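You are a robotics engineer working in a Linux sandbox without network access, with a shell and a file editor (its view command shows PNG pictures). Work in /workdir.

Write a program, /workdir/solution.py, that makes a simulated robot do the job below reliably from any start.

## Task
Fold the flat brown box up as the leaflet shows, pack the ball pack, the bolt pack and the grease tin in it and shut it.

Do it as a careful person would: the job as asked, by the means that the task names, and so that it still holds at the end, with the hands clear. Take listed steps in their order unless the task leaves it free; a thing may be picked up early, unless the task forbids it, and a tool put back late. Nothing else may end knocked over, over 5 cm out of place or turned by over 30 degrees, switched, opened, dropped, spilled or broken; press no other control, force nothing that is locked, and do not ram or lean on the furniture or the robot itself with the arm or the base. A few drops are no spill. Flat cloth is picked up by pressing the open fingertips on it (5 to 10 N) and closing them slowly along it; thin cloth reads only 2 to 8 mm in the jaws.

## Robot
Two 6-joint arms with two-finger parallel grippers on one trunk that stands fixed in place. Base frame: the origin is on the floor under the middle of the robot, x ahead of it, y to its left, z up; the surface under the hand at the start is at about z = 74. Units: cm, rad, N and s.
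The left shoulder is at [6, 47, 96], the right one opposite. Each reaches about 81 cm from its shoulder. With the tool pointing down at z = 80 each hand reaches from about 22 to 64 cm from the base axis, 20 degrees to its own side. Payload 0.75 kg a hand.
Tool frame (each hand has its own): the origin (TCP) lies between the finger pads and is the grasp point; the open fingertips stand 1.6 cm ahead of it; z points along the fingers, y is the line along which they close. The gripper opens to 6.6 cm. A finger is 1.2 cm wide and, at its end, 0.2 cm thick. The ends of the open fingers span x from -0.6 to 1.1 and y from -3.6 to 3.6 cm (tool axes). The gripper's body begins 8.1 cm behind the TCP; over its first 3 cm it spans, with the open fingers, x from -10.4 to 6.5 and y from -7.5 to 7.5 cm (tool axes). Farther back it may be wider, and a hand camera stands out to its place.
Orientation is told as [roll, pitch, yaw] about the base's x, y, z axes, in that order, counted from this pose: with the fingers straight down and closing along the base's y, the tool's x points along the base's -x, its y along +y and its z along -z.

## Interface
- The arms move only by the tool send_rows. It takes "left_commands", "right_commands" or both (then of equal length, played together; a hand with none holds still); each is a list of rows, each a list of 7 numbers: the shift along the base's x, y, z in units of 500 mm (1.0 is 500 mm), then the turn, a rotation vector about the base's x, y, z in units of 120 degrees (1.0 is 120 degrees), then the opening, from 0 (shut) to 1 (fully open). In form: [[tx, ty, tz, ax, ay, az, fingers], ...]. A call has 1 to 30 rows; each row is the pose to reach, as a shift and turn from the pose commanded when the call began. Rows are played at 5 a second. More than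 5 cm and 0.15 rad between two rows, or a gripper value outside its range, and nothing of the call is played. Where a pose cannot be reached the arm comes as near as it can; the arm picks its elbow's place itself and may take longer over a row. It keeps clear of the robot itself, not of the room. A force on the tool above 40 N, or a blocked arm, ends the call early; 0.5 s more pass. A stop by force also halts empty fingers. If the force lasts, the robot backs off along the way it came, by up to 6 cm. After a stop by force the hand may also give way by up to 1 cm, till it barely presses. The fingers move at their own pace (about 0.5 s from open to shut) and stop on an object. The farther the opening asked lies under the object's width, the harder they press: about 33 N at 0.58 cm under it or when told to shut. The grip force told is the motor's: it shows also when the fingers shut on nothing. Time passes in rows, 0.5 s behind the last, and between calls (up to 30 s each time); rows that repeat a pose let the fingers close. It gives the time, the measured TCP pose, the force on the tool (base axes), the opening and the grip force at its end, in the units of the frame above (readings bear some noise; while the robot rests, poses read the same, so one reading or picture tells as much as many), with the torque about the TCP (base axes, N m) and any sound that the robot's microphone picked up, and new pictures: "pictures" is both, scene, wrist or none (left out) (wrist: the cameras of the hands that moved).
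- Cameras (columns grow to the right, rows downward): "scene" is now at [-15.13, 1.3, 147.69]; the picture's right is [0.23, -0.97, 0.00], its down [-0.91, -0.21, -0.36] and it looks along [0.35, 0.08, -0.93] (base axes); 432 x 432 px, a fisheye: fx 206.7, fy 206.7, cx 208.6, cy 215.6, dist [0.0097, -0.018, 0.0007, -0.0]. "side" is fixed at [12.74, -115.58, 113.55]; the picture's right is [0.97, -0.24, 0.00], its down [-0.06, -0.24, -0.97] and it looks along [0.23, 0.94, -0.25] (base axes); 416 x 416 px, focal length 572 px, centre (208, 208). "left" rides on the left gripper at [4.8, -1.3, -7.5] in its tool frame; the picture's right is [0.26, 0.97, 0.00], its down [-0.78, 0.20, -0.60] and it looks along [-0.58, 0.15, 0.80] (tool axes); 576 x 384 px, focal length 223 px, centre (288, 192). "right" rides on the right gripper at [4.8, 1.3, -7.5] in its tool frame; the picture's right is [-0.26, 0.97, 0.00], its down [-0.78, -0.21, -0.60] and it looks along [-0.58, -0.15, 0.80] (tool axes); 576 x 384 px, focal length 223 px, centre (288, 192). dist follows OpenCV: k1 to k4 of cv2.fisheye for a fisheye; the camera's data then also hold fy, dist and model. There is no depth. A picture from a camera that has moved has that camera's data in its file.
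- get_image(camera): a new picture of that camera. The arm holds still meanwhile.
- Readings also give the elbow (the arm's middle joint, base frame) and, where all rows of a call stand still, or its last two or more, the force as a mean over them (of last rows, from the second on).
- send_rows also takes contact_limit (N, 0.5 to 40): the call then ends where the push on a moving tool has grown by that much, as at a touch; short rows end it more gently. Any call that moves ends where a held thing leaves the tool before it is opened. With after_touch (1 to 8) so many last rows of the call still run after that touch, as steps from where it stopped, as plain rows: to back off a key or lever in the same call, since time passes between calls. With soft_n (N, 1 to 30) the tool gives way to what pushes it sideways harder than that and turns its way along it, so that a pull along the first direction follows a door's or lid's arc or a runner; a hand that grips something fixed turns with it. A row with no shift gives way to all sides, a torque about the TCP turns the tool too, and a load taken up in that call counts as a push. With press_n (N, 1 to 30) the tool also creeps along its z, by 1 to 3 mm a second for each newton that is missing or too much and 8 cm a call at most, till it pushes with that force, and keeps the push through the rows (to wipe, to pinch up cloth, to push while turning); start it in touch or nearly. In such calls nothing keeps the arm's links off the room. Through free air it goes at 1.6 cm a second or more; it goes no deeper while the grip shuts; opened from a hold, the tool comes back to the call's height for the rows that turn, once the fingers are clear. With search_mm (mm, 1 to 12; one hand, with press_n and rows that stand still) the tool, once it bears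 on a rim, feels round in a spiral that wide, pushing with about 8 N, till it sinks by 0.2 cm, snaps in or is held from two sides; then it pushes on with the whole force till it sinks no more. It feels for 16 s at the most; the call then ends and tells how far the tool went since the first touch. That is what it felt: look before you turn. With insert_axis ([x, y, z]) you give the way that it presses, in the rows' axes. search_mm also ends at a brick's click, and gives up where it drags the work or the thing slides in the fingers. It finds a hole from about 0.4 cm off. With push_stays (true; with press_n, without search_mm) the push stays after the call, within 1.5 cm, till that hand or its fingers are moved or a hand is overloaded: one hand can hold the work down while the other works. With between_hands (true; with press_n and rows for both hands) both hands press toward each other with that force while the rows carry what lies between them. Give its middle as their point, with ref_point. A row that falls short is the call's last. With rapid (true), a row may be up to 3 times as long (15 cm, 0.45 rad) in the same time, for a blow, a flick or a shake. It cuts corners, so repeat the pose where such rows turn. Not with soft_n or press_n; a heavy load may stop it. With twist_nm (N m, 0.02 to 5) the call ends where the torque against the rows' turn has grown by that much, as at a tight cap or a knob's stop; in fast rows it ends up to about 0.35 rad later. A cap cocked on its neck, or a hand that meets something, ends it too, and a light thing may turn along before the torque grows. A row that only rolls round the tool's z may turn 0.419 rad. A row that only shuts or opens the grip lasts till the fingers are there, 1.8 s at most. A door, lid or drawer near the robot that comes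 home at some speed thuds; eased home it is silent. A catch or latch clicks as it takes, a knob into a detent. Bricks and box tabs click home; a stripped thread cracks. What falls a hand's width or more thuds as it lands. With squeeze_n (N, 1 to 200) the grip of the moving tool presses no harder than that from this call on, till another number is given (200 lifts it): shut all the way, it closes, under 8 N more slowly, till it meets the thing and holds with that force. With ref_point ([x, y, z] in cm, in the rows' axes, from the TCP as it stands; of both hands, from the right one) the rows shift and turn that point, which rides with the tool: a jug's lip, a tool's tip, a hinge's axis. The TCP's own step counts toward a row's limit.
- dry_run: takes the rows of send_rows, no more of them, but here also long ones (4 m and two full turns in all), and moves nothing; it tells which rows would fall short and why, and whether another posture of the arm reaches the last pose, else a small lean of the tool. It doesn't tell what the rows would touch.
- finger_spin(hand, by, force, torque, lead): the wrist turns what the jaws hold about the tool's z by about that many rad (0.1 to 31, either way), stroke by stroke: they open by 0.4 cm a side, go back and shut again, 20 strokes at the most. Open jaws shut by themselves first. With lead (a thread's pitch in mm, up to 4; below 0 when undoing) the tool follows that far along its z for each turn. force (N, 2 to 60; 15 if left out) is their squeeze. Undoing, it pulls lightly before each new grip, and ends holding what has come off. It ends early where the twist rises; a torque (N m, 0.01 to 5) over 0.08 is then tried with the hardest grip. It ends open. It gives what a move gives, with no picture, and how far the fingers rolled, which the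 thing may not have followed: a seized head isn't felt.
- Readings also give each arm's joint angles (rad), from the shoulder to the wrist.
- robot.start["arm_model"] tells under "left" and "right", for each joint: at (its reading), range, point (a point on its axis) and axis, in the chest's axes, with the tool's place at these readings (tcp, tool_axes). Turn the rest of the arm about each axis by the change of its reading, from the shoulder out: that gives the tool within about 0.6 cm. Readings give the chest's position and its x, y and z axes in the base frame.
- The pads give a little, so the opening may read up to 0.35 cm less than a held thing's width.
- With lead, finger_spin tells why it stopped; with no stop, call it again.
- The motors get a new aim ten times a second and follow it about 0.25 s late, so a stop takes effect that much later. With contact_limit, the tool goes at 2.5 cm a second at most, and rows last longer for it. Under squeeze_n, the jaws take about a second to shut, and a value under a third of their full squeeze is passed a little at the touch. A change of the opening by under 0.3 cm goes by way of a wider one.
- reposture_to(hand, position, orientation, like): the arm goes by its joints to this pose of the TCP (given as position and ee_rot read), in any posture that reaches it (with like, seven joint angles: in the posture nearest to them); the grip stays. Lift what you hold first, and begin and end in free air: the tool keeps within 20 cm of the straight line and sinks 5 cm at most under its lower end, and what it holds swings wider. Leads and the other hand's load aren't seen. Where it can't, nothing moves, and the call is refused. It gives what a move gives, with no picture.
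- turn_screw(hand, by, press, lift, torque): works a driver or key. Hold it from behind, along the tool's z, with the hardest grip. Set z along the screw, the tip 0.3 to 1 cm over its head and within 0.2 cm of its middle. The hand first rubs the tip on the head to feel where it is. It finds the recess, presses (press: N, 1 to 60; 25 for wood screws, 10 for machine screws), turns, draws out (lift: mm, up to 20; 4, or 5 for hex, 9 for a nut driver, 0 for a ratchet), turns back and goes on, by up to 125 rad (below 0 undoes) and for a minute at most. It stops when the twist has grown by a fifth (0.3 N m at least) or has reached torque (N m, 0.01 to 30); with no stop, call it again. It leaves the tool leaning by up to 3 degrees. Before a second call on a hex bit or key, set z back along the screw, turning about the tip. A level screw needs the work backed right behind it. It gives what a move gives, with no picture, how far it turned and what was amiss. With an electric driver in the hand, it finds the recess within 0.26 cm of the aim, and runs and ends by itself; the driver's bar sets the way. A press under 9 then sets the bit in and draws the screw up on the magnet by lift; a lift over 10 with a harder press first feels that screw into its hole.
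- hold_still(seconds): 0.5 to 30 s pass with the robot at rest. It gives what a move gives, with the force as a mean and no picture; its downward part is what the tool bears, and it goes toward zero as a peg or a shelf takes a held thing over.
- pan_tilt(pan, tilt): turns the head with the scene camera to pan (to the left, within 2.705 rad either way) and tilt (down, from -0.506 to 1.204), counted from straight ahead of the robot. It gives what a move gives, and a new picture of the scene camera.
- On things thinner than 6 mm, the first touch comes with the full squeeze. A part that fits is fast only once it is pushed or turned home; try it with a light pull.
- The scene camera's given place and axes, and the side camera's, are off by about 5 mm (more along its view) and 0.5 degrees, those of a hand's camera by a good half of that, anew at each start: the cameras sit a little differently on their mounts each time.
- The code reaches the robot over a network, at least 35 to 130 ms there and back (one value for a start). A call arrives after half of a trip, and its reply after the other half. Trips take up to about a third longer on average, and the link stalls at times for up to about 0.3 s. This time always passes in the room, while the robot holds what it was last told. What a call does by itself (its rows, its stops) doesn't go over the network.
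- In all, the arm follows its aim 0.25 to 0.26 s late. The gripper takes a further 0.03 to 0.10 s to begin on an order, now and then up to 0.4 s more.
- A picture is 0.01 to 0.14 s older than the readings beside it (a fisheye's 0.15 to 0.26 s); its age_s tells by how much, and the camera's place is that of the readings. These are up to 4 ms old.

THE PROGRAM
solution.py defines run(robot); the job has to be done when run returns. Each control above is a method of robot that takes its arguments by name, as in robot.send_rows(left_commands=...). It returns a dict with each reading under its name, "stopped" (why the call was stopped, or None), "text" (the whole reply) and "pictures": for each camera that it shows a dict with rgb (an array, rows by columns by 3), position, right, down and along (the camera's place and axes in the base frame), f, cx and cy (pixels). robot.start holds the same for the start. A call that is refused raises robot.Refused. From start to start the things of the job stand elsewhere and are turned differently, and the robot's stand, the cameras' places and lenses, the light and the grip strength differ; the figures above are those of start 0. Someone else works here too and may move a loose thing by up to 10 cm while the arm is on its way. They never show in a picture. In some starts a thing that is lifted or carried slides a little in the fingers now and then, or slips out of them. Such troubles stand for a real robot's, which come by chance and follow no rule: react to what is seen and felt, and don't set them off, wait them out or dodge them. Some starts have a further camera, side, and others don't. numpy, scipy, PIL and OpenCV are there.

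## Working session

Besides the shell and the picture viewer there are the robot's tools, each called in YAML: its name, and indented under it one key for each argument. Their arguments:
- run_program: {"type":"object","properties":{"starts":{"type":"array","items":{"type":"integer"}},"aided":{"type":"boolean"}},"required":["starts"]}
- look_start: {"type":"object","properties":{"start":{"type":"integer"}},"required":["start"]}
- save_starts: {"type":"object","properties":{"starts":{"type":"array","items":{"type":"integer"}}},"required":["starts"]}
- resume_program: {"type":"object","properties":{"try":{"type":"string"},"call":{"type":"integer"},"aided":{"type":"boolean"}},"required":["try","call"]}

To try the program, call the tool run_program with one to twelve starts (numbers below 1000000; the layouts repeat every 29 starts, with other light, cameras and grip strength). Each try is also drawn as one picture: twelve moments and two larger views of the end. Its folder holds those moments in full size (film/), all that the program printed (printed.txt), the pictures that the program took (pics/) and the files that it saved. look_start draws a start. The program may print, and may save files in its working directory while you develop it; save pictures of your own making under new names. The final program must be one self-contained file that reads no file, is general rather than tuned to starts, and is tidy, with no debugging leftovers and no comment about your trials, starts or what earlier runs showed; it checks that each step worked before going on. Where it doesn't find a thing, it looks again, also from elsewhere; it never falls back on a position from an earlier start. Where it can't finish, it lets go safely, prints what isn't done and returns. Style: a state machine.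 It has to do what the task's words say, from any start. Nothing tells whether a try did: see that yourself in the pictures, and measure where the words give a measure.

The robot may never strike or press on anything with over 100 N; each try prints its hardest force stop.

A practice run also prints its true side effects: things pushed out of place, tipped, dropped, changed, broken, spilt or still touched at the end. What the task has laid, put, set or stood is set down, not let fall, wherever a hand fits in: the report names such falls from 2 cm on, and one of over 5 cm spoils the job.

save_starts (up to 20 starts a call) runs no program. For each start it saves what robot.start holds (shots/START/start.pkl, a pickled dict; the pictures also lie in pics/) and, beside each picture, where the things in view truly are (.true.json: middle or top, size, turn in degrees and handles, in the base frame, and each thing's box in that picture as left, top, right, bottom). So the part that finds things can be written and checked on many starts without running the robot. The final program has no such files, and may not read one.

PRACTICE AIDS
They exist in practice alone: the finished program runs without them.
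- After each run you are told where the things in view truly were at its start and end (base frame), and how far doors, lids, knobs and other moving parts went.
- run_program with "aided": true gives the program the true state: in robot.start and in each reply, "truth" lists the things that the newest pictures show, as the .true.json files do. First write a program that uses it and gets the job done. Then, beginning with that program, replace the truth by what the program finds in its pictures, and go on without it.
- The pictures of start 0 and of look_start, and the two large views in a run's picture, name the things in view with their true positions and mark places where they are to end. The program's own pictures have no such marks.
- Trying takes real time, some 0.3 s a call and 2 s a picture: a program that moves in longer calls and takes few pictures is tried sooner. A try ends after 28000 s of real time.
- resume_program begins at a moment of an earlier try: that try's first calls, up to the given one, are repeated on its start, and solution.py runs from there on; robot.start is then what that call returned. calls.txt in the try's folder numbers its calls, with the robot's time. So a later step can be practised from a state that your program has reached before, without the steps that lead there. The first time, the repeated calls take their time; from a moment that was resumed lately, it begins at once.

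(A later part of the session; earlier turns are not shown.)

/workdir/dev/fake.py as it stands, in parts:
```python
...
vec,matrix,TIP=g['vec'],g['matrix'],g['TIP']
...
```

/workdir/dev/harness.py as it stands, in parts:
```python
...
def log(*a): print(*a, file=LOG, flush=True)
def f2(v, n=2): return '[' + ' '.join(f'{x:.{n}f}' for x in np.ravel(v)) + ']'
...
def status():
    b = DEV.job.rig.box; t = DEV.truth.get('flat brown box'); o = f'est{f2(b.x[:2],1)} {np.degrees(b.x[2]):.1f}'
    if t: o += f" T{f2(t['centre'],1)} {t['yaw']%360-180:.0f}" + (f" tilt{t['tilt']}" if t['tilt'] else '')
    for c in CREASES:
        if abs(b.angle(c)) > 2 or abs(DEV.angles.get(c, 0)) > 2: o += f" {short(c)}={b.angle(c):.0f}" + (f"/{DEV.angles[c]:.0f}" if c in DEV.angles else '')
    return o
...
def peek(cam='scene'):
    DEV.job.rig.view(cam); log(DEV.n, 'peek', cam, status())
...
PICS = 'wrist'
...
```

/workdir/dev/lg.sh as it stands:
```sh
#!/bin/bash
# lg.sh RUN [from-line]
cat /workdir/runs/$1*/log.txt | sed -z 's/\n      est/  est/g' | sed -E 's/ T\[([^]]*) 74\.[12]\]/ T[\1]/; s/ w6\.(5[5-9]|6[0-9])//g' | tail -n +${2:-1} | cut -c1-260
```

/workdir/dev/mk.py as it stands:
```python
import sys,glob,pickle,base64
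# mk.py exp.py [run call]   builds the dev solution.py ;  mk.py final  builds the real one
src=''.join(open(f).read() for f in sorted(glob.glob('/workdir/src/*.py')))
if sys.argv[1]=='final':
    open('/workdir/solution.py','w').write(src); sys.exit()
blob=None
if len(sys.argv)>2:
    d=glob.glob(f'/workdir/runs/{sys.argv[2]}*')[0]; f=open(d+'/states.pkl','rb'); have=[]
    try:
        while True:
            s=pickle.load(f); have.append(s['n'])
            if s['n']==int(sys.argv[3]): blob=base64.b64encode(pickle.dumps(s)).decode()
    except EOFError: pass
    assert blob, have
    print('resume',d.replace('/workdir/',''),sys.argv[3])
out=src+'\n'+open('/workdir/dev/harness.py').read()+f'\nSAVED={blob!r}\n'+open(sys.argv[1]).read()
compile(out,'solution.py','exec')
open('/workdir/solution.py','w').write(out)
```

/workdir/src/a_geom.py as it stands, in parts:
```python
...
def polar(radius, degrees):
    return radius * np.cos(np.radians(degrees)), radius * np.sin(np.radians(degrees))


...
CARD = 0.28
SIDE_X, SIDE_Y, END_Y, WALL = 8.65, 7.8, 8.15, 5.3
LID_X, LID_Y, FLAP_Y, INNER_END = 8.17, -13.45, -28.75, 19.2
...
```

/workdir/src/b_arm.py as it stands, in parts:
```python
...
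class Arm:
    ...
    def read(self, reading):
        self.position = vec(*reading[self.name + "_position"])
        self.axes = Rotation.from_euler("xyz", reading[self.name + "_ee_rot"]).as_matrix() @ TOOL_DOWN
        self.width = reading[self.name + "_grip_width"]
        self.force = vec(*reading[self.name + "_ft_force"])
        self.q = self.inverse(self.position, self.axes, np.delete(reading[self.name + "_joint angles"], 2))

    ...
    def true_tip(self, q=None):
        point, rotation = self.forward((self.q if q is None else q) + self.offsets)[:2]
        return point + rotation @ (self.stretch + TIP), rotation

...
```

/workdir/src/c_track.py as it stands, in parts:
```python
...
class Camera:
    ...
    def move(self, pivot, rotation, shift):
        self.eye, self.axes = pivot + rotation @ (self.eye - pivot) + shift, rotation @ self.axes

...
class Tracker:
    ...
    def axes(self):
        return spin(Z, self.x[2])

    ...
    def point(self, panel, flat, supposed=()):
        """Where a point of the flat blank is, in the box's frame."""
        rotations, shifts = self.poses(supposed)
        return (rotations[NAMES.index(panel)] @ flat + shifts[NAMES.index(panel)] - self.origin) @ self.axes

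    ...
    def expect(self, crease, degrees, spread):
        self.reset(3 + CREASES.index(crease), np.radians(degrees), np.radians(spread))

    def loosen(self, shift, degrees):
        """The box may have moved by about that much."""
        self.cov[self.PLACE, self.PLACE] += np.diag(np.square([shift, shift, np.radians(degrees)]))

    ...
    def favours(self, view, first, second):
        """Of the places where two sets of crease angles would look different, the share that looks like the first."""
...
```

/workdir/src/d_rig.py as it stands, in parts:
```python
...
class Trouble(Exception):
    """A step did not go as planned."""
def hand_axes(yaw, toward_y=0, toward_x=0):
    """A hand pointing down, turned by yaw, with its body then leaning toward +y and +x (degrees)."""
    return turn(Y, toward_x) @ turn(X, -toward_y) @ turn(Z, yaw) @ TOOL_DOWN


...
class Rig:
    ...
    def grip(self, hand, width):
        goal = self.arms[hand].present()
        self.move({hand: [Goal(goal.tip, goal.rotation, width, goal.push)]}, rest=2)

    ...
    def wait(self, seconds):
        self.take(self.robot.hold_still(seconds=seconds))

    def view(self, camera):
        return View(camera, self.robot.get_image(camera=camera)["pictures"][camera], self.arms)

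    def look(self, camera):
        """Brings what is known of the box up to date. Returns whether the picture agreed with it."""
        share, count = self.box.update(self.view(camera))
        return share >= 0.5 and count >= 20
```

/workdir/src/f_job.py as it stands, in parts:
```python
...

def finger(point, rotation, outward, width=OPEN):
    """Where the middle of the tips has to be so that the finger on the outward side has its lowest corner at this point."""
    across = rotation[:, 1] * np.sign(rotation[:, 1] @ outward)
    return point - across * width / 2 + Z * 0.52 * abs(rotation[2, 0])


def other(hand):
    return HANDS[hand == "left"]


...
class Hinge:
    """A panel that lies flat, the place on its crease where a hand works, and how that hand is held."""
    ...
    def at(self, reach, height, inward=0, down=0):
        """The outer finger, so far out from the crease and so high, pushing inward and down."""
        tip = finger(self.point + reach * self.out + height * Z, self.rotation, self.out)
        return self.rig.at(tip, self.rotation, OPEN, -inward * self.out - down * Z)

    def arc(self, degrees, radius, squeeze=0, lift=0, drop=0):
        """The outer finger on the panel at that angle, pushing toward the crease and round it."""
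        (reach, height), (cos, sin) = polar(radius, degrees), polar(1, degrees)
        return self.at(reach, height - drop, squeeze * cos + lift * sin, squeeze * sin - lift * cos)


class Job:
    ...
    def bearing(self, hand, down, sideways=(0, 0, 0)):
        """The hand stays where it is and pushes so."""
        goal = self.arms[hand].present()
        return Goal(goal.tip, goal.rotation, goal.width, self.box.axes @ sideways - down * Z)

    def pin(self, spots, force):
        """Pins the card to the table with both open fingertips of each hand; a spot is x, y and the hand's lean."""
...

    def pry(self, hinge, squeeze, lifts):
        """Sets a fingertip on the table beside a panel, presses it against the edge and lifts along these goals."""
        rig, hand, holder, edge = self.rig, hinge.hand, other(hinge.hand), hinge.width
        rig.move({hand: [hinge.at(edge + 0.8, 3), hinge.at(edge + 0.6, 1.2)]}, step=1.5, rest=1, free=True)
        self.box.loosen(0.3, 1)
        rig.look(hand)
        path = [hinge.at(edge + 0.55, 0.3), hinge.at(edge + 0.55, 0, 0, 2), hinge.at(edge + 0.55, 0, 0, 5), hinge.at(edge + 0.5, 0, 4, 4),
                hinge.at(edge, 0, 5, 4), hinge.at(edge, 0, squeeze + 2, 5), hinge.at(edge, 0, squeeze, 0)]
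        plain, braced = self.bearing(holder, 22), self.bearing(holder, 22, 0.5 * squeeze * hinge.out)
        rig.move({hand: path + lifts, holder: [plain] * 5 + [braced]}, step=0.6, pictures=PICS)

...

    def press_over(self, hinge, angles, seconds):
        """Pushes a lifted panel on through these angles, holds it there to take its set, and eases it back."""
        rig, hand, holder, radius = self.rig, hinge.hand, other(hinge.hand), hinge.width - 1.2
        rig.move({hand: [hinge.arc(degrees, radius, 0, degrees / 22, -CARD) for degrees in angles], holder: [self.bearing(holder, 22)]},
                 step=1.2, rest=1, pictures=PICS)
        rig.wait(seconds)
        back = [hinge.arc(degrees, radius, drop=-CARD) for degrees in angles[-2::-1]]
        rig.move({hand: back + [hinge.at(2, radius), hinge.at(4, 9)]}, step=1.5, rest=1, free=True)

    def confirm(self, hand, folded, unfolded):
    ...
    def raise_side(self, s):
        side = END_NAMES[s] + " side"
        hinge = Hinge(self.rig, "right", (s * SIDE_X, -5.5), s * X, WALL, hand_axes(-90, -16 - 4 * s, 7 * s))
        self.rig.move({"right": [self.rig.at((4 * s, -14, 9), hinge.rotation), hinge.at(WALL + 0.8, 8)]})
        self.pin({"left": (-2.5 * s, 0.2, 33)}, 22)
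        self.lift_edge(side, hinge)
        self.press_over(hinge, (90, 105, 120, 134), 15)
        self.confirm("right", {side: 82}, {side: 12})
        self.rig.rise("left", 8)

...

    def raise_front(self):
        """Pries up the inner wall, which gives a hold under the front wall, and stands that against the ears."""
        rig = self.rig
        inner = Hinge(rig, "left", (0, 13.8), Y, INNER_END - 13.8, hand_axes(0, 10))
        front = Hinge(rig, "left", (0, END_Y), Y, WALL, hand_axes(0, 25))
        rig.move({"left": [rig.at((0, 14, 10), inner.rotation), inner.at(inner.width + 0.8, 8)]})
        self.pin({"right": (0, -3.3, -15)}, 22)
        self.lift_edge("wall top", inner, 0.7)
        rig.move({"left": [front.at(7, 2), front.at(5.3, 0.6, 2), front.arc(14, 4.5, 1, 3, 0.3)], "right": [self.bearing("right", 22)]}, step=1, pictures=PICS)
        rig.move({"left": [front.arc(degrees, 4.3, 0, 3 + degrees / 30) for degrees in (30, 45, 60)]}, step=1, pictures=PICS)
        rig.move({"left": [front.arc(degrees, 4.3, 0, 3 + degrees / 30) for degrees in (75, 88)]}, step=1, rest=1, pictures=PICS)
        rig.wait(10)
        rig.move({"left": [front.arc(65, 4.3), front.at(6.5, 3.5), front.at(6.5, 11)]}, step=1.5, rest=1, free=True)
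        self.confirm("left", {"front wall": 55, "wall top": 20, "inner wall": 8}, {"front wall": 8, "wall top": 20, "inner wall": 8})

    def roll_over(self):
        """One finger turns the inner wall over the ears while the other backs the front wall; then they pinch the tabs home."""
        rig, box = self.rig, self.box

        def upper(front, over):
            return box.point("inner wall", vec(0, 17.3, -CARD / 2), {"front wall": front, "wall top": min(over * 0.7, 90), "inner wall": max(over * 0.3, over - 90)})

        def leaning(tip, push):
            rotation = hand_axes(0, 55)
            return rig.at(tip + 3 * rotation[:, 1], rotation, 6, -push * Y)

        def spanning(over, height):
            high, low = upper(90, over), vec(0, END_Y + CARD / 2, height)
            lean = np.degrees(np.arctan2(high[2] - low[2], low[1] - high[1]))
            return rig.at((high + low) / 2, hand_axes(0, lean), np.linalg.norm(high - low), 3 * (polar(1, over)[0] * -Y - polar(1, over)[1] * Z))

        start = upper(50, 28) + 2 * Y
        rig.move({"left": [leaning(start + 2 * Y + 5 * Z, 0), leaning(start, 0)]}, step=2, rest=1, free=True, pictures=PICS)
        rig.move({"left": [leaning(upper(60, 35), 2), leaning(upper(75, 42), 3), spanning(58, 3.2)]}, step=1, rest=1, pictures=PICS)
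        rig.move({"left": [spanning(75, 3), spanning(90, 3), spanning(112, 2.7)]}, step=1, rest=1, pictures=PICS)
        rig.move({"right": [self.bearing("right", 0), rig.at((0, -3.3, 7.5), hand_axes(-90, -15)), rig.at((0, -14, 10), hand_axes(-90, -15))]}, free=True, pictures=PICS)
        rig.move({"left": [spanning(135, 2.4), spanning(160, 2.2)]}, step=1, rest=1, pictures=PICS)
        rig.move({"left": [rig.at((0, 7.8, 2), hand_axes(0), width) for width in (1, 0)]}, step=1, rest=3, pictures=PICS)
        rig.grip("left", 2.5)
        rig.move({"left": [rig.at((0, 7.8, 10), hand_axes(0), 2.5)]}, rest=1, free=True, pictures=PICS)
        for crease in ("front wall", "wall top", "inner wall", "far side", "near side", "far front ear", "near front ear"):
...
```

View /workdir/v/o.png

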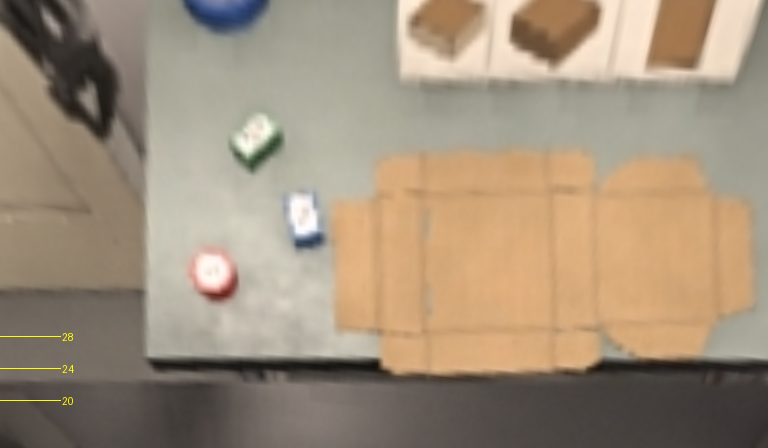

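```bash
cd /workdir && python3 dev/ov.py 023_start10 2 560 085_right:120,60,460,330@69 086_right:120,60,460,330@70 090_right:120,60,460,330@73 091_right:120,60,460,330@74
```

```text
(no output)
```

View /workdir/v/o.png

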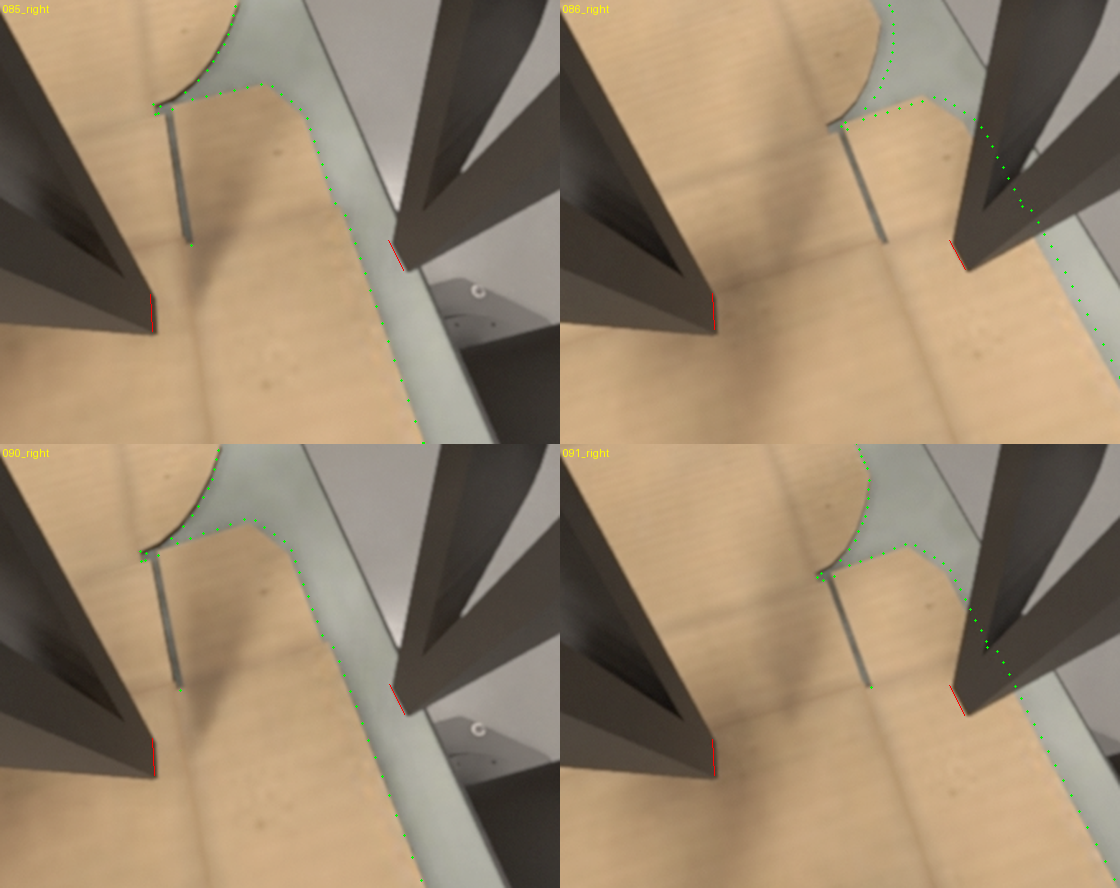

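```bash
cd /workdir && cat > dev/e14.py <<'E'
def experiment(j):
    g=j.rig; s=-1
    hinge = Hinge(g, "right", (s * SIDE_X, -5.5), s * X, WALL, hand_axes(-90, -16 - 4 * s, 7 * s))
    hand,holder,edge='right','left',WALL; squeeze=12
    g.move({hand: [hinge.at(edge + 0.8, 3), hinge.at(edge + 0.6, 1.2)]}, step=1.5, rest=1, free=True)
    j.box.loosen(0.6,2); g.look(hand); g.look(holder)
    path = [hinge.at(edge + 0.55, 0.3), hinge.at(edge + 0.55, 0, 0, 2), hinge.at(edge + 0.55, 0, 0, 5), hinge.at(edge + 0.5, 0, 4, 4),
                hinge.at(edge, 0, 5, 4), hinge.at(edge, 0, squeeze + 2, 5), hinge.at(edge, 0, squeeze, 0)]
    plain, braced = j.bearing(holder, 22), j.bearing(holder, 22, 0.5 * squeeze * hinge.out)
    def note():
        a=j.arms[hand]; t,R=a.true_tip(); f=(t+R[:,1]*np.sign(R[:,1]@(j.box.axes@hinge.out))*3.3-j.box.origin)@j.box.axes
        log('      finger',f2(f-Z*0.52*abs(R[2,0])),'lean',f2(np.degrees(np.arcsin(-(R[:,2]@j.box.axes)[:2])),1))
    g.move({hand:path[:3]},step=.6); note()
    g.move({hand:path[3:5]},step=.6); note()
    g.move({hand:path[5:6],holder:[braced]},step=.6,pictures=PICS); note()
    g.move({hand:path[6:]},step=.6,pictures=PICS); note()
    for d in (4,10,18,27,35):
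        g.move({hand:[hinge.arc(d, edge, 12, 2 + d / 7)]},step=.6,pictures=PICS); note()
E
python3 dev/mk.py dev/e14.py 023_start10 67
```

```text
resume runs/023_start10 67
```

resume_program:
  try: "runs/023_start10"
  call: 67
  aided: true

```text
start 10: the program ran to its end; ended at 136 s after 12 calls; force stops 0; side effects: kit box is still touched; picture: runs/024_start10/film.png
truly, at the start (base frame, cm): flat brown box middle [37.2, -9.1, 74.1], turned -178.0 degrees; ball pack middle [41.8, 13.8, 75.0], turned -167.0 degrees; flat brown box inside top [37.2, -9.2, 74.3], turned -178.0 degrees; bolt pack middle [51.6, 19.8, 75.0], turned 133.0 degrees; grease tin middle [34.9, 24.9, 75.0], turned 126.0 degrees; flat brown box right side middle [25.9, -9.4, 74.1], turned to -0.0 degrees (shut 90.0, open 0.0); flat brown box right front ear middle [25.7, 1.4, 74.1], turned to -0.0 degrees (shut 90.0, open 0.0); flat brown box front wall middle [36.9, 1.7, 74.1], turned to -0.0 degrees (shut 90.0, open 0.0); flat brown box wall top middle [36.9, 4.7, 74.1], turned to -0.0 degrees (shut 90.0, open 0.0); flat brown box inner wall middle [36.8, 7.7, 74.1], turned to -0.0 degrees (shut 90.0, open 0.0); flat brown box right back ear middle [26.2, -20.1, 74.1], turned to 0.0 degrees (shut 90.0, open 0.0); flat brown box back wall middle [37.5, -19.9, 74.1], turned to -0.0 degrees (shut 90.0, open 0.0); flat brown box left side middle [48.6, -8.8, 74.1], turned to -0.0 degrees (shut 90.0, open 0.0); flat brown box left front ear middle [48.2, 2.0, 74.1], turned to -0.0 degrees (shut 90.0, open 0.0); masking tape middle [72.0, 24.0, 75.2], turned -90.0 degrees; flat brown box left back ear middle [48.8, -19.5, 74.1], turned to 0.0 degrees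 (shut 90.0, open 0.0)
truly, at the end (base frame, cm): flat brown box middle [41.2, -6.3, 74.1], turned -180.0 degrees; ball pack middle [48.0, 29.5, 75.0], turned 89.0 degrees; flat brown box inside top [41.2, -6.4, 74.3], turned -180.0 degrees; bolt pack middle [53.4, 27.1, 75.0], turned 89.0 degrees; grease tin middle [42.2, 27.2, 75.0], turned 127.0 degrees; flat brown box right back ear middle [30.3, -17.1, 75.5], turned to 0.1 degrees (shut 90.0, open 0.0); flat brown box left side middle [50.2, -6.2, 76.8], turned to 81.0 degrees (shut 90.0, open 0.0); flat brown box right side middle [30.2, -6.3, 75.6], turned to 31.8 degrees (shut 90.0, open 0.0); flat brown box front wall middle [41.1, 4.6, 74.2], turned to 0.0 degrees (shut 90.0, open 0.0); flat brown box left front ear middle [50.2, 4.5, 76.8], turned to -1.0 degrees (shut 90.0, open 0.0); flat brown box back wall middle [41.2, -17.1, 74.1], turned to 0.1 degrees (shut 90.0, open 0.0); flat brown box wall top middle [41.1, 7.5, 74.2], turned to 0.2 degrees (shut 90.0, open 0.0); flat brown box left back ear middle [50.3, -17.0, 76.8], turned to -1.0 degrees (shut 90.0, open 0.0); flat brown box inner wall middle [41.1, 10.5, 74.2], turned to 0.0 degrees (shut 90.0, open 0.0); flat brown box right lid wing middle [31.0, -27.8, 74.2], turned to 0.1 degrees (shut 90.0, open 0.0); flat brown box right front ear middle [30.2, 4.4, 75.6], turned to 0.0 degrees (shut 90.0, open 0.0)
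truly, parts that move: flat brown box right side turns from 90 (shut) to 0 (open) degrees: -0 at the start, -0 to 31.8 on the way, 31.8 at the end; flat brown box right front ear turns from 90 (shut) to 0 (open) degrees: -0 at the start, -0 to -0 on the way, 0 at the end; flat brown box front wall turns from 90 (shut) to 0 (open) degrees: -0 at the start, -0 to -0 on the way, 0 at the end; flat brown box wall top turns from 90 (shut) to 0 (open) degrees: -0 at the start, -0 to 0.2 on the way, 0.2 at the end; flat brown box inner wall turns from 90 (shut) to 0 (open) degrees: -0 at the start, -0 to -0 on the way, 0 at the end; flat brown box right back ear turns from 90 (shut) to 0 (open) degrees: 0 at the start, 0 to 0.1 on the way, 0.1 at the end; flat brown box back wall turns from 90 (shut) to 0 (open) degrees: -0 at the start, -0 to 0.1 on the way, 0.1 at the end; flat brown box left side turns from 90 (shut) to 0 (open) degrees: -0 at the start, -0 to 136.3 on the way, 81 at the end
```

```bash
cd /workdir && dev/lg.sh 024 | sed -z 's/\n      finger/ finger/g' | sed -E 's/est\[[^]]*\] [-0-9.]* //; s/FS=[0-9\/]*//'
```

```text
68 t=127 |r [-11.33 -5.59 1.71] d[-0.06 -0.09 0.00] e0.4 F[-2 -4 2]
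69 see right 0.77/64 T[40.8 -6.3] -1 
70 see left 0.77/90 T[40.8 -6.3] -1 
71 t=129 |r [-11.26 -5.59 0.47] d[-0.04 -0.09 -0.04] e0.3 F[1 -1 11] finger [-14.54 -5.59 -0.03] lean [-6.7 -11.8]
72 t=130 |r [-10.71 -5.64 0.47] d[-0.03 -0.14 -0.04] e0.4 F[-9 -4 7] finger [-13.98 -5.63 -0.03] lean [-6.7 -11.6]
73 t=131 |r [-10.55 -5.63 0.46] d[0.13 -0.13 -0.05] e0.7 F[-17 -4 11] |l [2.56 0.77 0.57] d[0.17 0.19 -0.00] e1.7 F[2 5 25] w6.47  T[40.8 -6.3] -1  finger [-13.82 -5.64 -0.04] lean [-6.8 -11.3]
74 t=132 |r [-10.54 -5.64 0.46] d[0.13 -0.14 -0.04] e0.7 F[-18 -8 10]  T[40.8 -6.3] -1  finger [-13.82 -5.65 -0.04] lean [-6.8 -11.3]
75 t=132 |r [-10.54 -5.63 0.63] d[0.13 -0.13 -0.25] e0.9 F[-14 -3 -5]  T[40.9 -6.3] -1  finger [-13.81 -5.66 0.13] lean [-6.8 -11.2]
76 t=133 |r [-10.41 -5.62 1.02] d[0.18 -0.12 -0.41] e0.9 F[-13 -2 -5]  T[40.9 -6.3] -1  NS=-0/6 finger [-13.68 -5.66 0.51] lean [-6.9 -11.3]
77 t=134 |r [-10.10 -5.76 1.75] d[0.31 -0.26 -0.39] e1.0 F[-13 -2 -6]  T[41.1 -6.3] 0  NS=-0/14 finger [-13.37 -5.79 1.24] lean [-7.0 -11.2]
78 t=135 |r [-9.77 -5.80 2.55] d[0.33 -0.30 -0.36] e0.8 F[-14 -3 -4]  T[41.1 -6.3] 0  NS=-0/23 finger [-13.05 -5.83 2.04] lean [-6.9 -11.3]
79 t=136 |r [-9.38 -5.75 3.31] d[0.34 -0.25 -0.24] e1.3 F[-14 -5 -2]  T[41.2 -6.3] 0  NS=-0/32 finger [-12.65 -5.80 2.78] lean [-7.3 -11.2]
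END 79 t=136 T[41.2 -6.3] 0  NS=-0/32
```

```bash
cd /workdir
python3 - <<'E'
s=open('src/f_job.py').read()
a=s.index('    def pry(self'); b=s.index('    def press_over(self')
s=s[:a]+'''    def pry(self, hinge, squeeze, drop):
        """Sets a fingertip on the table beside a panel, presses it against the edge and lifts. Returns whether the panel came along."""
        rig, hand, holder, edge = self.rig, hinge.hand, other(hinge.hand), hinge.width
        rig.move({hand: [hinge.at(edge + 0.8, 3), hinge.at(edge + 0.6, 1.2)]}, step=1.5, rest=1, free=True)
        self.box.loosen(0.3, 1)
        rig.look(hand)
        path = [hinge.at(edge + 0.55, 0.3), hinge.at(edge + 0.55, 0, 0, 2), hinge.at(edge + 0.55, 0, 0, 5), hinge.at(edge + 0.5, 0, 4, 4),
                hinge.at(edge, 0, 5, 4), hinge.at(edge, 0, squeeze, 5), hinge.at(edge, 0, squeeze + 1, 3)]
        plain, braced = self.bearing(holder, HOLD), self.bearing(holder, HOLD, 0.7 * squeeze * hinge.out)
        rig.move({hand: path, holder: [plain] * 5 + [braced]}, step=0.6)
        lifts = [hinge.arc(degrees, edge, squeeze, min(degrees / 2, 2 + degrees / 8), drop * min(degrees / 14, 1)) for degrees in range(0, 35, 2)]
        rig.move({hand: lifts}, pictures=PICS)
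        return (self.arms[hand].goal.tip - self.arms[hand].true_tip()[0]) @ self.box.axes @ hinge.out < squeeze / 9

    def lift_edge(self, crease, hinge):
        """Pries a flat panel up a little, lets it settle, then gets the fingertip under it and lifts it halfway."""
        hand, edge, holder, ajar = hinge.hand, hinge.width, other(hinge.hand), False
        for _ in range(7):
            held = self.pry(hinge, *((9, 0.6) if ajar else (13, 0)))
            log("held", held)
            if held and ajar:
                onward = [hinge.arc(degrees, edge, squeeze, 4, 0.7) for degrees, squeeze in ((43, 5), (58, 2))]
                self.rig.move({hand: onward, holder: [self.bearing(holder, HOLD)]}, step=0.6)
                return
            self.rig.move({hand: [hinge.arc(33, edge, 4, 2), hinge.at(edge + 0.8, 3.5)], holder: [self.bearing(holder, HOLD)]}, step=0.8)
            self.box.expect(crease, 9 if held else 5, 4)
            ajar = held
        raise Trouble(f"the {crease} can't be pried up")

'''+s[b:]
s=s.replace('self.bearing(holder, 22)','self.bearing(holder, HOLD)').replace('self.bearing("right", 22)','self.bearing("right", HOLD)').replace('}, 22)','}, HOLD)')
s=s.replace('def finger(point','HOLD = 25  # N with which one hand pins the card while the other folds it\n\n\ndef finger(point')
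s=s.replace('(90, 105, 120, 134), 15)','(90, 105, 120, 134), 10)')
s=s.replace('''        back = [hinge.arc(degrees, radius, drop=-CARD) for degrees in angles[-2::-1]]
        rig.move({hand: back + [hinge.at(2, radius), hinge.at(4, 9)]}, step=1.5, rest=1, free=True)
''','''        rig.move({hand: [hinge.arc(degrees, radius, drop=-CARD) for degrees in angles[-2::-1]] + leave}, step=1.5, rest=1, free=True)
''').replace('def press_over(self, hinge, angles, seconds):','def press_over(self, hinge, angles, seconds, leave):').replace('(90, 105, 120, 134), 10)','(90, 105, 120, 134), 10, [hinge.at(2, 4), hinge.at(4, 9)])')
a=s.index('    def raise_front(self')
s=s[:a]+'''    def raise_front(self):
        """Creases the inner wall, which opens a way under the front wall, and stands that against the ears."""
        rig = self.rig
        inner = Hinge(rig, "left", (0, 13.8), Y, INNER_END - 13.8, hand_axes(0, 10))
        front = Hinge(rig, "left", (0, END_Y), Y, WALL, hand_axes(0, 25))
        rig.move({"left": [rig.at((0, 14, 10), inner.rotation), inner.at(inner.width + 0.8, 8)]})
        self.pin({"right": (0, -3.3, -15)}, HOLD)
        self.lift_edge("wall top", inner)
        self.press_over(inner, (75, 90, 105), 3, [front.at(7, 2)])
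        path = [front.at(5.3, 0.6, 2), front.arc(14, 4.5, 1, 3, 0.3)] + [front.arc(degrees, 4.3, 0, 4) for degrees in (30, 45, 60, 75, 86)]
        rig.move({"left": path}, step=1, rest=1, pictures=PICS)
        rig.wait(8)
        rig.move({"left": [front.arc(65, 4.3), front.at(5.5, 3.5), front.at(5.5, 11)]}, step=1.5, rest=1, free=True, pictures=PICS)
        for crease, degrees in (("front wall", 51), ("wall top", 24), ("inner wall", 24)):
            self.box.expect(crease, degrees, 10)

    def roll_over(self):
        """One finger turns the inner wall over the ears while the other backs the front wall; then they pinch the tabs home."""
        rig, box = self.rig, self.box

        def upper(front, over):
            return box.point("inner wall", vec(0, 17.3, -CARD / 2), {"front wall": front, "wall top": over / 2, "inner wall": over / 2})

        def leaning(tip):
            rotation = hand_axes(0, 55)
            return rig.at(tip + 2.5 * rotation[:, 1], rotation, 5)

        def spanning(front, over, height):
            high, low = upper(front, over), box.point("front wall", vec(0, END_Y + height, -CARD / 2), {"front wall": front})
            lean = np.degrees(np.arctan2(high[2] - low[2], low[1] - high[1]))
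            return rig.at((high + low) / 2, hand_axes(0, lean), np.linalg.norm(high - low), -3 * polar(1, over)[1] * Z)

        start = upper(51, 48) + 2 * Y
        rig.move({"left": [leaning(start + 2 * Y + 5 * Z), leaning(start)]}, step=2, rest=1, free=True, pictures=PICS)
        rig.move({"left": [leaning(upper(62, 50)), leaning(upper(74, 55)), spanning(84, 60, 3.9)]}, step=1, rest=1, pictures=PICS)
        rig.move({"left": [spanning(84, 75, 3.6), spanning(84, 90, 3.3)]}, step=1, rest=1, pictures=PICS)
        rig.move({"left": [spanning(84, 112, 2.9)]}, step=1, rest=1, pictures=PICS)
        rig.move({"right": [self.bearing("right", 0), rig.at((0, -3.3, 7.5), hand_axes(-90, -15)), rig.at((0, -14, 10), hand_axes(-90, -15))]}, free=True, pictures=PICS)
        rig.move({"left": [spanning(85, 135, 2.5)]}, step=1, rest=1, pictures=PICS)
        rig.move({"left": [spanning(87, 160, 2.2)]}, step=1, rest=1, pictures=PICS)
        rig.move({"left": [rig.at((0, 7.8, 2), hand_axes(0), width, -down * Z) for width, down in ((1.2, 0), (0, 0), (0, 0), (0, 4))]}, step=1, rest=3, pictures=PICS)
        rig.grip("left", 2.5)
        rig.move({"left": [rig.at((0, 7.8, 10), hand_axes(0), 2.5)]}, rest=1, free=True, pictures=PICS)
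        for crease in ("front wall", "wall top", "inner wall", "far side", "near side", "far front ear", "near front ear"):
            box.expect(crease, 89.5, 1)
'''
open('src/f_job.py','w').write(s)
E
cat > dev/e13.py <<'E'
def experiment(j):
    g=j.rig
    j.box.loosen(0.5,2); g.look('scene'); g.look('left'); g.look('right')
    log('== front'); j.raise_front(); log('== roll'); j.roll_over(); peek('scene')
E
dev/lg.sh 023_start13 | grep -B3 "== front" | cut -c1-200; python3 dev/mk.py dev/e13.py 023_start13 129 && python3 dev/fake.py 13
```

```text
127 t=260 |l [-6.13 8.35 9.28] d[0.13 -0.07 -0.24] e0.3 F[0 0 -3] w2.48  est[37.9 0.3] 0.8 T[38.3 0.1] 1 FS=82/82 NS=83/82 FFE=78/80 NFE=-0/80 FBE=79/80 NBE=78/80
128 see left 0.92/55 est[37.9 0.3] 0.7 T[38.3 0.1] 1 FS=82/82 NS=83/82 FFE=78/80 NFE=78/80 FBE=79/80 NBE=78/80
129 t=263 |r [0.13 -16.18 9.28] d[0.20 -0.06 -0.09] e0.3 F[1 -1 -3]
== front
resume runs/023_start13 129
== front
WARN 150 gap=1.8
== roll
WARN 156 left box inner wall=1.5
WARN 157 left box inner wall=1.5
WARN 158 left box inner wall=0.9
WARN 159 left box inner wall=0.7
WARN 160 left box inner wall=1.0
WARN 161 left box inner wall=1.0
END 163 t=69 est[37.9 0.3] 0.7 T[38.3 0.1 74.2] 1 FS=90/82 NS=90/82 FFE=90/80 NFE=90/80 FBE=79/80 NBE=78/80 FW=90/0 WT=90/0 IW=90/0
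```

resume_program:
  try: "runs/023_start13"
  call: 129
  aided: true

```text
start 13: the program ran to its end; ended at 337 s after 42 calls; force stops 0; side effects: kit box is still touched; picture: runs/025_start13/film.png
truly, at the start (base frame, cm): flat brown box middle [44.3, -8.2, 74.1], turned -166.0 degrees; ball pack middle [34.7, 23.8, 75.0], turned -27.0 degrees; flat brown box inside top [44.3, -8.3, 74.3], turned -166.0 degrees; bolt pack middle [55.9, 14.5, 75.0], turned 144.0 degrees; grease tin middle [59.9, 22.9, 75.0], turned 67.0 degrees; flat brown box inner wall middle [40.1, 8.1, 74.1], turned to -0.0 degrees (shut 90.0, open 0.0); flat brown box wall top middle [40.9, 5.2, 74.1], turned to -0.0 degrees (shut 90.0, open 0.0); flat brown box right side middle [33.3, -11.0, 74.1], turned to 0.0 degrees (shut 90.0, open 0.0); flat brown box right front ear middle [30.7, -0.5, 74.1], turned to -0.0 degrees (shut 90.0, open 0.0); flat brown box front wall middle [41.6, 2.3, 74.1], turned to -0.0 degrees (shut 90.0, open 0.0); flat brown box right back ear middle [36.0, -21.4, 74.1], turned to 0.0 degrees (shut 90.0, open 0.0); flat brown box left front ear middle [52.6, 5.0, 74.1], turned to -0.0 degrees (shut 90.0, open 0.0); flat brown box back wall middle [46.9, -18.7, 74.1], turned to -0.0 degrees (shut 90.0, open 0.0); flat brown box right lid wing middle [39.6, -31.5, 74.1], turned to 0.0 degrees (shut 90.0, open 0.0); flat brown box left side middle [55.2, -5.4, 74.1], turned to -0.0 degrees (shut 90.0, open 0.0); flat brown box lid middle [49.5, -28.6, 74.1], turned to 0.0 degrees (shut 90.0, open 0.0)
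truly, at the end (base frame, cm): flat brown box middle [38.3, 0.1, 74.1], turned -178.0 degrees; ball pack middle [39.3, 27.1, 75.0], turned -91.0 degrees; flat brown box inside top [38.3, 0.0, 74.3], turned -178.0 degrees; bolt pack middle [52.5, 27.1, 75.0], turned 91.0 degrees; grease tin middle [59.9, 22.9, 75.0], turned 67.0 degrees; flat brown box inner wall middle [37.8, 16.5, 76.2], turned to 16.5 degrees (shut 90.0, open 0.0); flat brown box wall top middle [37.9, 13.9, 74.9], turned to 3.1 degrees (shut 90.0, open 0.0); flat brown box back wall middle [38.7, -10.7, 74.2], turned to 0.3 degrees (shut 90.0, open 0.0); flat brown box right back ear middle [32.4, -8.4, 77.2], turned to 79.8 degrees (shut 90.0, open 0.0); flat brown box left back ear middle [44.8, -8.0, 77.2], turned to 79.8 degrees (shut 90.0, open 0.0); flat brown box front wall middle [38.0, 10.9, 74.5], turned to 7.4 degrees (shut 90.0, open 0.0); flat brown box right side middle [29.3, -0.1, 76.8], turned to 81.3 degrees (shut 90.0, open 0.0); flat brown box left side middle [47.4, 0.4, 76.8], turned to 81.6 degrees (shut 90.0, open 0.0); flat brown box left front ear middle [44.3, 8.6, 77.2], turned to 80.3 degrees (shut 90.0, open 0.0); flat brown box right front ear middle [31.9, 8.3, 77.2], turned to 79.3 degrees (shut 90.0, open 0.0); flat brown box lid middle [39.0, -21.0, 74.2], turned to -0.3 degrees (shut 90.0, open 0.0)
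truly, parts that move: flat brown box inner wall turns from 90 (shut) to 0 (open) degrees: -0 at the start, -0 to 36.4 on the way, 16.5 at the end; flat brown box wall top turns from 90 (shut) to 0 (open) degrees: -0 at the start, -0.3 to 15.5 on the way, 3.1 at the end; flat brown box right side turns from 90 (shut) to 0 (open) degrees: 0 at the start, 0 to 136.2 on the way, 81.3 at the end; flat brown box right front ear turns from 90 (shut) to 0 (open) degrees: -0 at the start, -3.4 to 144.2 on the way, 79.3 at the end; flat brown box front wall turns from 90 (shut) to 0 (open) degrees: -0 at the start, -0.5 to 21.5 on the way, 7.4 at the end; flat brown box right back ear turns from 90 (shut) to 0 (open) degrees: 0 at the start, -3.3 to 144.7 on the way, 79.8 at the end; flat brown box left front ear turns from 90 (shut) to 0 (open) degrees: -0 at the start, -4 to 143.2 on the way, 80.3 at the end; flat brown box back wall turns from 90 (shut) to 0 (open) degrees: -0 at the start, -2.5 to 0.3 on the way, 0.3 at the end
```

```bash
cd /workdir && dev/lg.sh 025 | sed -E 's/est\[[^]]*\] [-0-9.]* //; s/ (FBE|NBE)=[-0-9\/]*//g; s/=-?[0-9]+\//=/g; s/\|r \[[^]]*\] d\[[^]]*\] e[0-9.]* //' | cut -c1-220
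```

```text
130 see scene 0.94/244 T[38.4 0.0] 1 FS=82 NS=81 FFE=80 NFE=79
131 see left 0.90/55 T[38.4 0.0] 1 FS=82 NS=81 FFE=80 NFE=79
132 see right 0.99/109 T[38.4 0.0] 1 FS=82 NS=81 FFE=80 NFE=79
== front
133 t=265 |l [0.06 16.69 8.78] d[0.06 -0.06 0.20] e0.4 F[4 -5 -2]
134 t=268 F[1 0 1]
135 see right 0.39/7 T[38.4 0.0] 1 FS=82 NS=81 FFE=80 NFE=79
136 t=269 F[-4 -3 25] w6.53
137 t=272 |l [-0.10 16.67 1.83] d[-0.10 0.12 0.05] e0.4 F[-4 3 2]
138 see left 0.86/38 T[38.4 0.0] 1 FS=82 NS=81 FFE=80 NFE=79
139 t=274 |l [-0.01 15.79 0.63] d[-0.01 -0.16 0.06] e1.0 F[-6 22 10] F[-4 -14 24] w6.53
140 t=278 |l [-0.24 13.36 4.26] d[-0.24 -1.67 0.67] e2.2 F[1 6 -0]  T[38.4 0.0] 1 FS=82 NS=81 FFE=80 NFE=79 FW=5 WT=15 IW=36
held False
141 t=280 |l [0.11 16.37 4.20] d[0.11 -0.38 0.12] e0.5 F[4 -5 -3] F[-4 -3 27] w6.52
142 t=281 |l [0.08 16.48 1.86] d[0.08 -0.07 0.09] e0.5 F[-2 2 2]
143 see left 0.61/27 T[38.4 0.0] 1 FS=82 NS=81 FFE=80 NFE=79 WT=2 IW=15
144 t=284 |l [-0.31 15.27 0.65] d[-0.31 -0.68 0.08] e1.0 F[-5 19 8] F[-1 -10 24] w6.52
145 t=288 |l [-0.73 12.47 4.19] d[-0.73 -2.56 0.60] e2.8 F[1 4 -4]  T[38.4 0.0] 1 FS=82 NS=81 FFE=80 NFE=79 FW=15 WT=13 IW=31
held False
146 t=289 |l [0.07 16.47 4.08] d[0.07 -0.28 0.01] e0.4 F[4 -4 -3] F[-2 1 26] w6.51
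147 t=291 |l [0.02 16.53 1.82] d[0.02 -0.02 0.05] e0.3 F[-2 2 2]
148 see left 0.59/26 T[38.4 0.0] 1 FS=82 NS=81 FFE=80 NFE=79 WT=2 IW=15
149 t=293 |l [-0.30 15.08 0.70] d[-0.30 -0.87 0.12] e1.3 F[-3 16 6] F[-1 -11 23] w6.51
150 t=297 |l [-0.69 12.55 4.17] d[-0.69 -2.48 0.58] e2.6 F[1 4 -3]  T[38.4 0.0] 1 FS=82 NS=81 FFE=80 NFE=79 FW=12 WT=13 IW=35
held False
151 t=299 |l [0.03 16.44 4.06] d[0.03 -0.31 -0.02] e0.4 F[4 -5 -3] F[-3 -0 25] w6.54
152 t=300 |l [-0.04 16.54 1.67] d[-0.04 -0.01 -0.11] e0.3 F[-4 4 2]
153 see left 0.57/25 T[38.4 0.0] 1 FS=82 NS=81 FFE=80 NFE=79 WT=3 IW=16
154 t=303 |l [-0.48 15.04 0.68] d[-0.48 -0.91 0.11] e1.0 F[-6 18 6] F[1 -8 24] w6.54
155 t=307 |l [-0.83 12.55 4.16] d[-0.83 -2.48 0.57] e2.7 F[1 3 -4]  T[38.4 0.0] 1 FS=82 NS=81 FFE=80 NFE=79 FW=14 WT=12 IW=32
held False
156 t=308 |l [-0.04 16.47 4.17] d[-0.04 -0.28 0.10] e0.6 F[4 -4 -4] F[-0 -0 27]
157 t=310 |l [0.11 16.62 1.77] d[0.11 0.07 -0.00] e0.2 F[-2 4 3]
158 see left 0.57/25 T[38.4 0.0] 1 FS=82 NS=81 FFE=80 NFE=79 WT=3 IW=16
159 t=312 |l [-0.70 14.25 0.85] d[-0.70 -1.70 0.28] e1.7 F[-3 9 2] F[1 -10 23]
160 t=317 |l [-0.96 12.24 4.17] d[-0.96 -2.79 0.58] e3.3 F[3 -0 -4]  T[38.4 0.1] 2 FS=82 NS=81 FFE=80 NFE=79 FW=19 WT=11 IW=29
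held False
161 t=318 |l [0.08 16.47 4.19] d[0.08 -0.28 0.11] e0.6 F[4 -4 -3] F[-1 1 24]
162 t=319 |l [-0.07 16.56 1.73] d[-0.07 0.01 -0.04] e0.2 F[-4 3 2]
163 see left 0.51/23 T[38.4 0.1] 2 FS=82 NS=81 FFE=80 NFE=79 FW=5 WT=3 IW=16
164 t=322 |l [-0.84 13.79 0.90] d[-0.84 -2.16 0.32] e2.4 F[-1 6 3] F[-1 -9 21]
165 t=326 |l [-1.13 12.29 4.07] d[-1.13 -2.74 0.47] e3.1 F[1 1 -5]  T[38.4 0.1] 2 FS=82 NS=81 FFE=80 NFE=79 FW=20 WT=10 IW=27
held False
166 t=327 |l [-0.00 16.50 4.13] d[-0.00 -0.25 0.06] e0.5 F[3 -3 -2] F[0 3 25]
167 t=329 |l [-0.01 16.58 1.86] d[-0.01 0.03 0.09] e0.3 F[-2 3 2]
168 see left 0.52/23 T[38.4 0.1] 2 FS=82 NS=81 FFE=80 NFE=79 FW=6 WT=3 IW=16
169 t=331 |l [-0.84 13.69 0.98] d[-0.84 -2.26 0.41] e1.9 F[-3 8 3] F[-0 -7 21]
170 t=335 |l [-1.12 12.24 4.03] d[-1.12 -2.78 0.44] e3.0 F[1 2 -5]  T[38.3 0.1] 2 FS=82 NS=81 FFE=80 NFE=79 FW=22 WT=9 IW=26
held False
171 t=337 |l [0.04 16.48 4.14] d[0.04 -0.27 0.06] e0.4 F[4 -4 -3] F[-2 0 23]
Traceback (most recent call last):
  File "solution.py", line 1193, in run
    try: experiment(j)
         ~~~~~~~~~~^^^
  File "solution.py", line 1208, in experiment
    log('== front'); j.raise_front(); log('== roll'); j.roll_over(); peek('scene')
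                     ~~~~~~~~~~~~~^^
  File "solution.py", line 1050, in raise_front
    self.lift_edge("wall top", inner)
    ~~~~~~~~~~~~~~^^^^^^^^^^^^^^^^^^^
  File "solution.py", line 989, in lift_edge
    raise Trouble(f"the {crease} can't be pried up")
<run_path>.Trouble: the wall top can't be pried up

END 171 t=337 T[38.3 0.1] 2 FS=82 NS=81 FFE=80 NFE=79 FW=7 WT=3 IW=16
```

```bash
cd /workdir && python3 - <<'E'
s=open('src/f_job.py').read()
s=s.replace('''        rig.move({hand: lifts}, pictures=PICS)
        return (self.arms[hand].goal.tip - self.arms[hand].true_tip()[0]) @ self.box.axes @ hinge.out < squeeze / 9
''','''        rig.move({hand: lifts})
''').replace('''presses it against the edge and lifts. Returns whether the panel came along."""''','''presses it against the edge and lifts."""''')
s=s.replace('''            held = self.pry(hinge, *((9, 0.6) if ajar else (13, 0)))
            log("held", held)
''','''            self.pry(hinge, *((8, 0.6) if ajar else (13, 0)))
            share = self.box.favours(self.rig.view(hand), {crease: 42}, {crease: 2})
            log("held", share, status())
            held = share > 0.35
''')
open('src/f_job.py','w').write(s)
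E
python3 dev/mk.py dev/e13.py 023_start13 129
```

```text
resume runs/023_start13 129
```

resume_program:
  try: "runs/023_start13"
  call: 129
  aided: true

```text
start 13: the program ran to its end; ended at 332 s after 35 calls; force stops 0; side effects: none; picture: runs/026_start13/film.png
truly, at the start (base frame, cm): flat brown box middle [44.3, -8.2, 74.1], turned -166.0 degrees; ball pack middle [34.7, 23.8, 75.0], turned -27.0 degrees; flat brown box inside top [44.3, -8.3, 74.3], turned -166.0 degrees; bolt pack middle [55.9, 14.5, 75.0], turned 144.0 degrees; grease tin middle [59.9, 22.9, 75.0], turned 67.0 degrees; flat brown box inner wall middle [40.1, 8.1, 74.1], turned to -0.0 degrees (shut 90.0, open 0.0); flat brown box wall top middle [40.9, 5.2, 74.1], turned to -0.0 degrees (shut 90.0, open 0.0); flat brown box right side middle [33.3, -11.0, 74.1], turned to 0.0 degrees (shut 90.0, open 0.0); flat brown box right front ear middle [30.7, -0.5, 74.1], turned to -0.0 degrees (shut 90.0, open 0.0); flat brown box front wall middle [41.6, 2.3, 74.1], turned to -0.0 degrees (shut 90.0, open 0.0); flat brown box right back ear middle [36.0, -21.4, 74.1], turned to 0.0 degrees (shut 90.0, open 0.0); flat brown box left front ear middle [52.6, 5.0, 74.1], turned to -0.0 degrees (shut 90.0, open 0.0); flat brown box back wall middle [46.9, -18.7, 74.1], turned to -0.0 degrees (shut 90.0, open 0.0); flat brown box right lid wing middle [39.6, -31.5, 74.1], turned to 0.0 degrees (shut 90.0, open 0.0); flat brown box left side middle [55.2, -5.4, 74.1], turned to -0.0 degrees (shut 90.0, open 0.0); flat brown box lid middle [49.5, -28.6, 74.1], turned to 0.0 degrees (shut 90.0, open 0.0)
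truly, at the end (base frame, cm): flat brown box middle [38.2, -1.1, 74.2], turned -180.0 degrees; ball pack middle [39.3, 27.1, 75.0], turned -91.0 degrees; flat brown box inside top [38.2, -1.3, 74.3], turned -180.0 degrees; bolt pack middle [52.5, 27.1, 75.0], turned 91.0 degrees; grease tin middle [59.9, 22.9, 75.0], turned 67.0 degrees; flat brown box inner wall middle [38.2, 8.9, 81.0], turned to 63.1 degrees (shut 90.0, open 0.0); flat brown box wall top middle [38.2, 10.4, 78.6], turned to 14.9 degrees (shut 90.0, open 0.0); flat brown box front wall middle [38.2, 8.7, 76.2], turned to 51.8 degrees (shut 90.0, open 0.0); flat brown box left front ear middle [44.4, 7.1, 77.2], turned to 82.4 degrees (shut 90.0, open 0.0); flat brown box right front ear middle [32.0, 7.1, 77.2], turned to 82.2 degrees (shut 90.0, open 0.0); flat brown box left back ear middle [44.5, -9.5, 77.2], turned to 79.8 degrees (shut 90.0, open 0.0); flat brown box back wall middle [38.3, -12.0, 74.2], turned to -0.0 degrees (shut 90.0, open 0.0); flat brown box right back ear middle [32.1, -9.5, 77.2], turned to 79.8 degrees (shut 90.0, open 0.0); flat brown box lid middle [38.3, -22.3, 74.1], turned to 0.0 degrees (shut 90.0, open 0.0); flat brown box left side middle [47.3, -1.1, 76.8], turned to 81.7 degrees (shut 90.0, open 0.0); flat brown box right side middle [29.2, -1.2, 76.8], turned to 81.4 degrees (shut 90.0, open 0.0)
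truly, parts that move: flat brown box inner wall turns from 90 (shut) to 0 (open) degrees: -0 at the start, -0 to 114.9 on the way, 63.1 at the end; flat brown box wall top turns from 90 (shut) to 0 (open) degrees: -0 at the start, -0 to 28.7 on the way, 14.9 at the end; flat brown box right side turns from 90 (shut) to 0 (open) degrees: 0 at the start, 0 to 85 on the way, 81.4 at the end; flat brown box right front ear turns from 90 (shut) to 0 (open) degrees: -0 at the start, -0 to 100.9 on the way, 82.2 at the end; flat brown box front wall turns from 90 (shut) to 0 (open) degrees: -0 at the start, -0.1 to 91.6 on the way, 51.8 at the end; flat brown box right back ear turns from 90 (shut) to 0 (open) degrees: 0 at the start, 0 to 79.9 on the way, 79.8 at the end; flat brown box left front ear turns from 90 (shut) to 0 (open) degrees: -0 at the start, -0 to 97.8 on the way, 82.4 at the end; flat brown box back wall turns from 90 (shut) to 0 (open) degrees: -0 at the start, -1.3 to 0.3 on the way, -0 at the end
```

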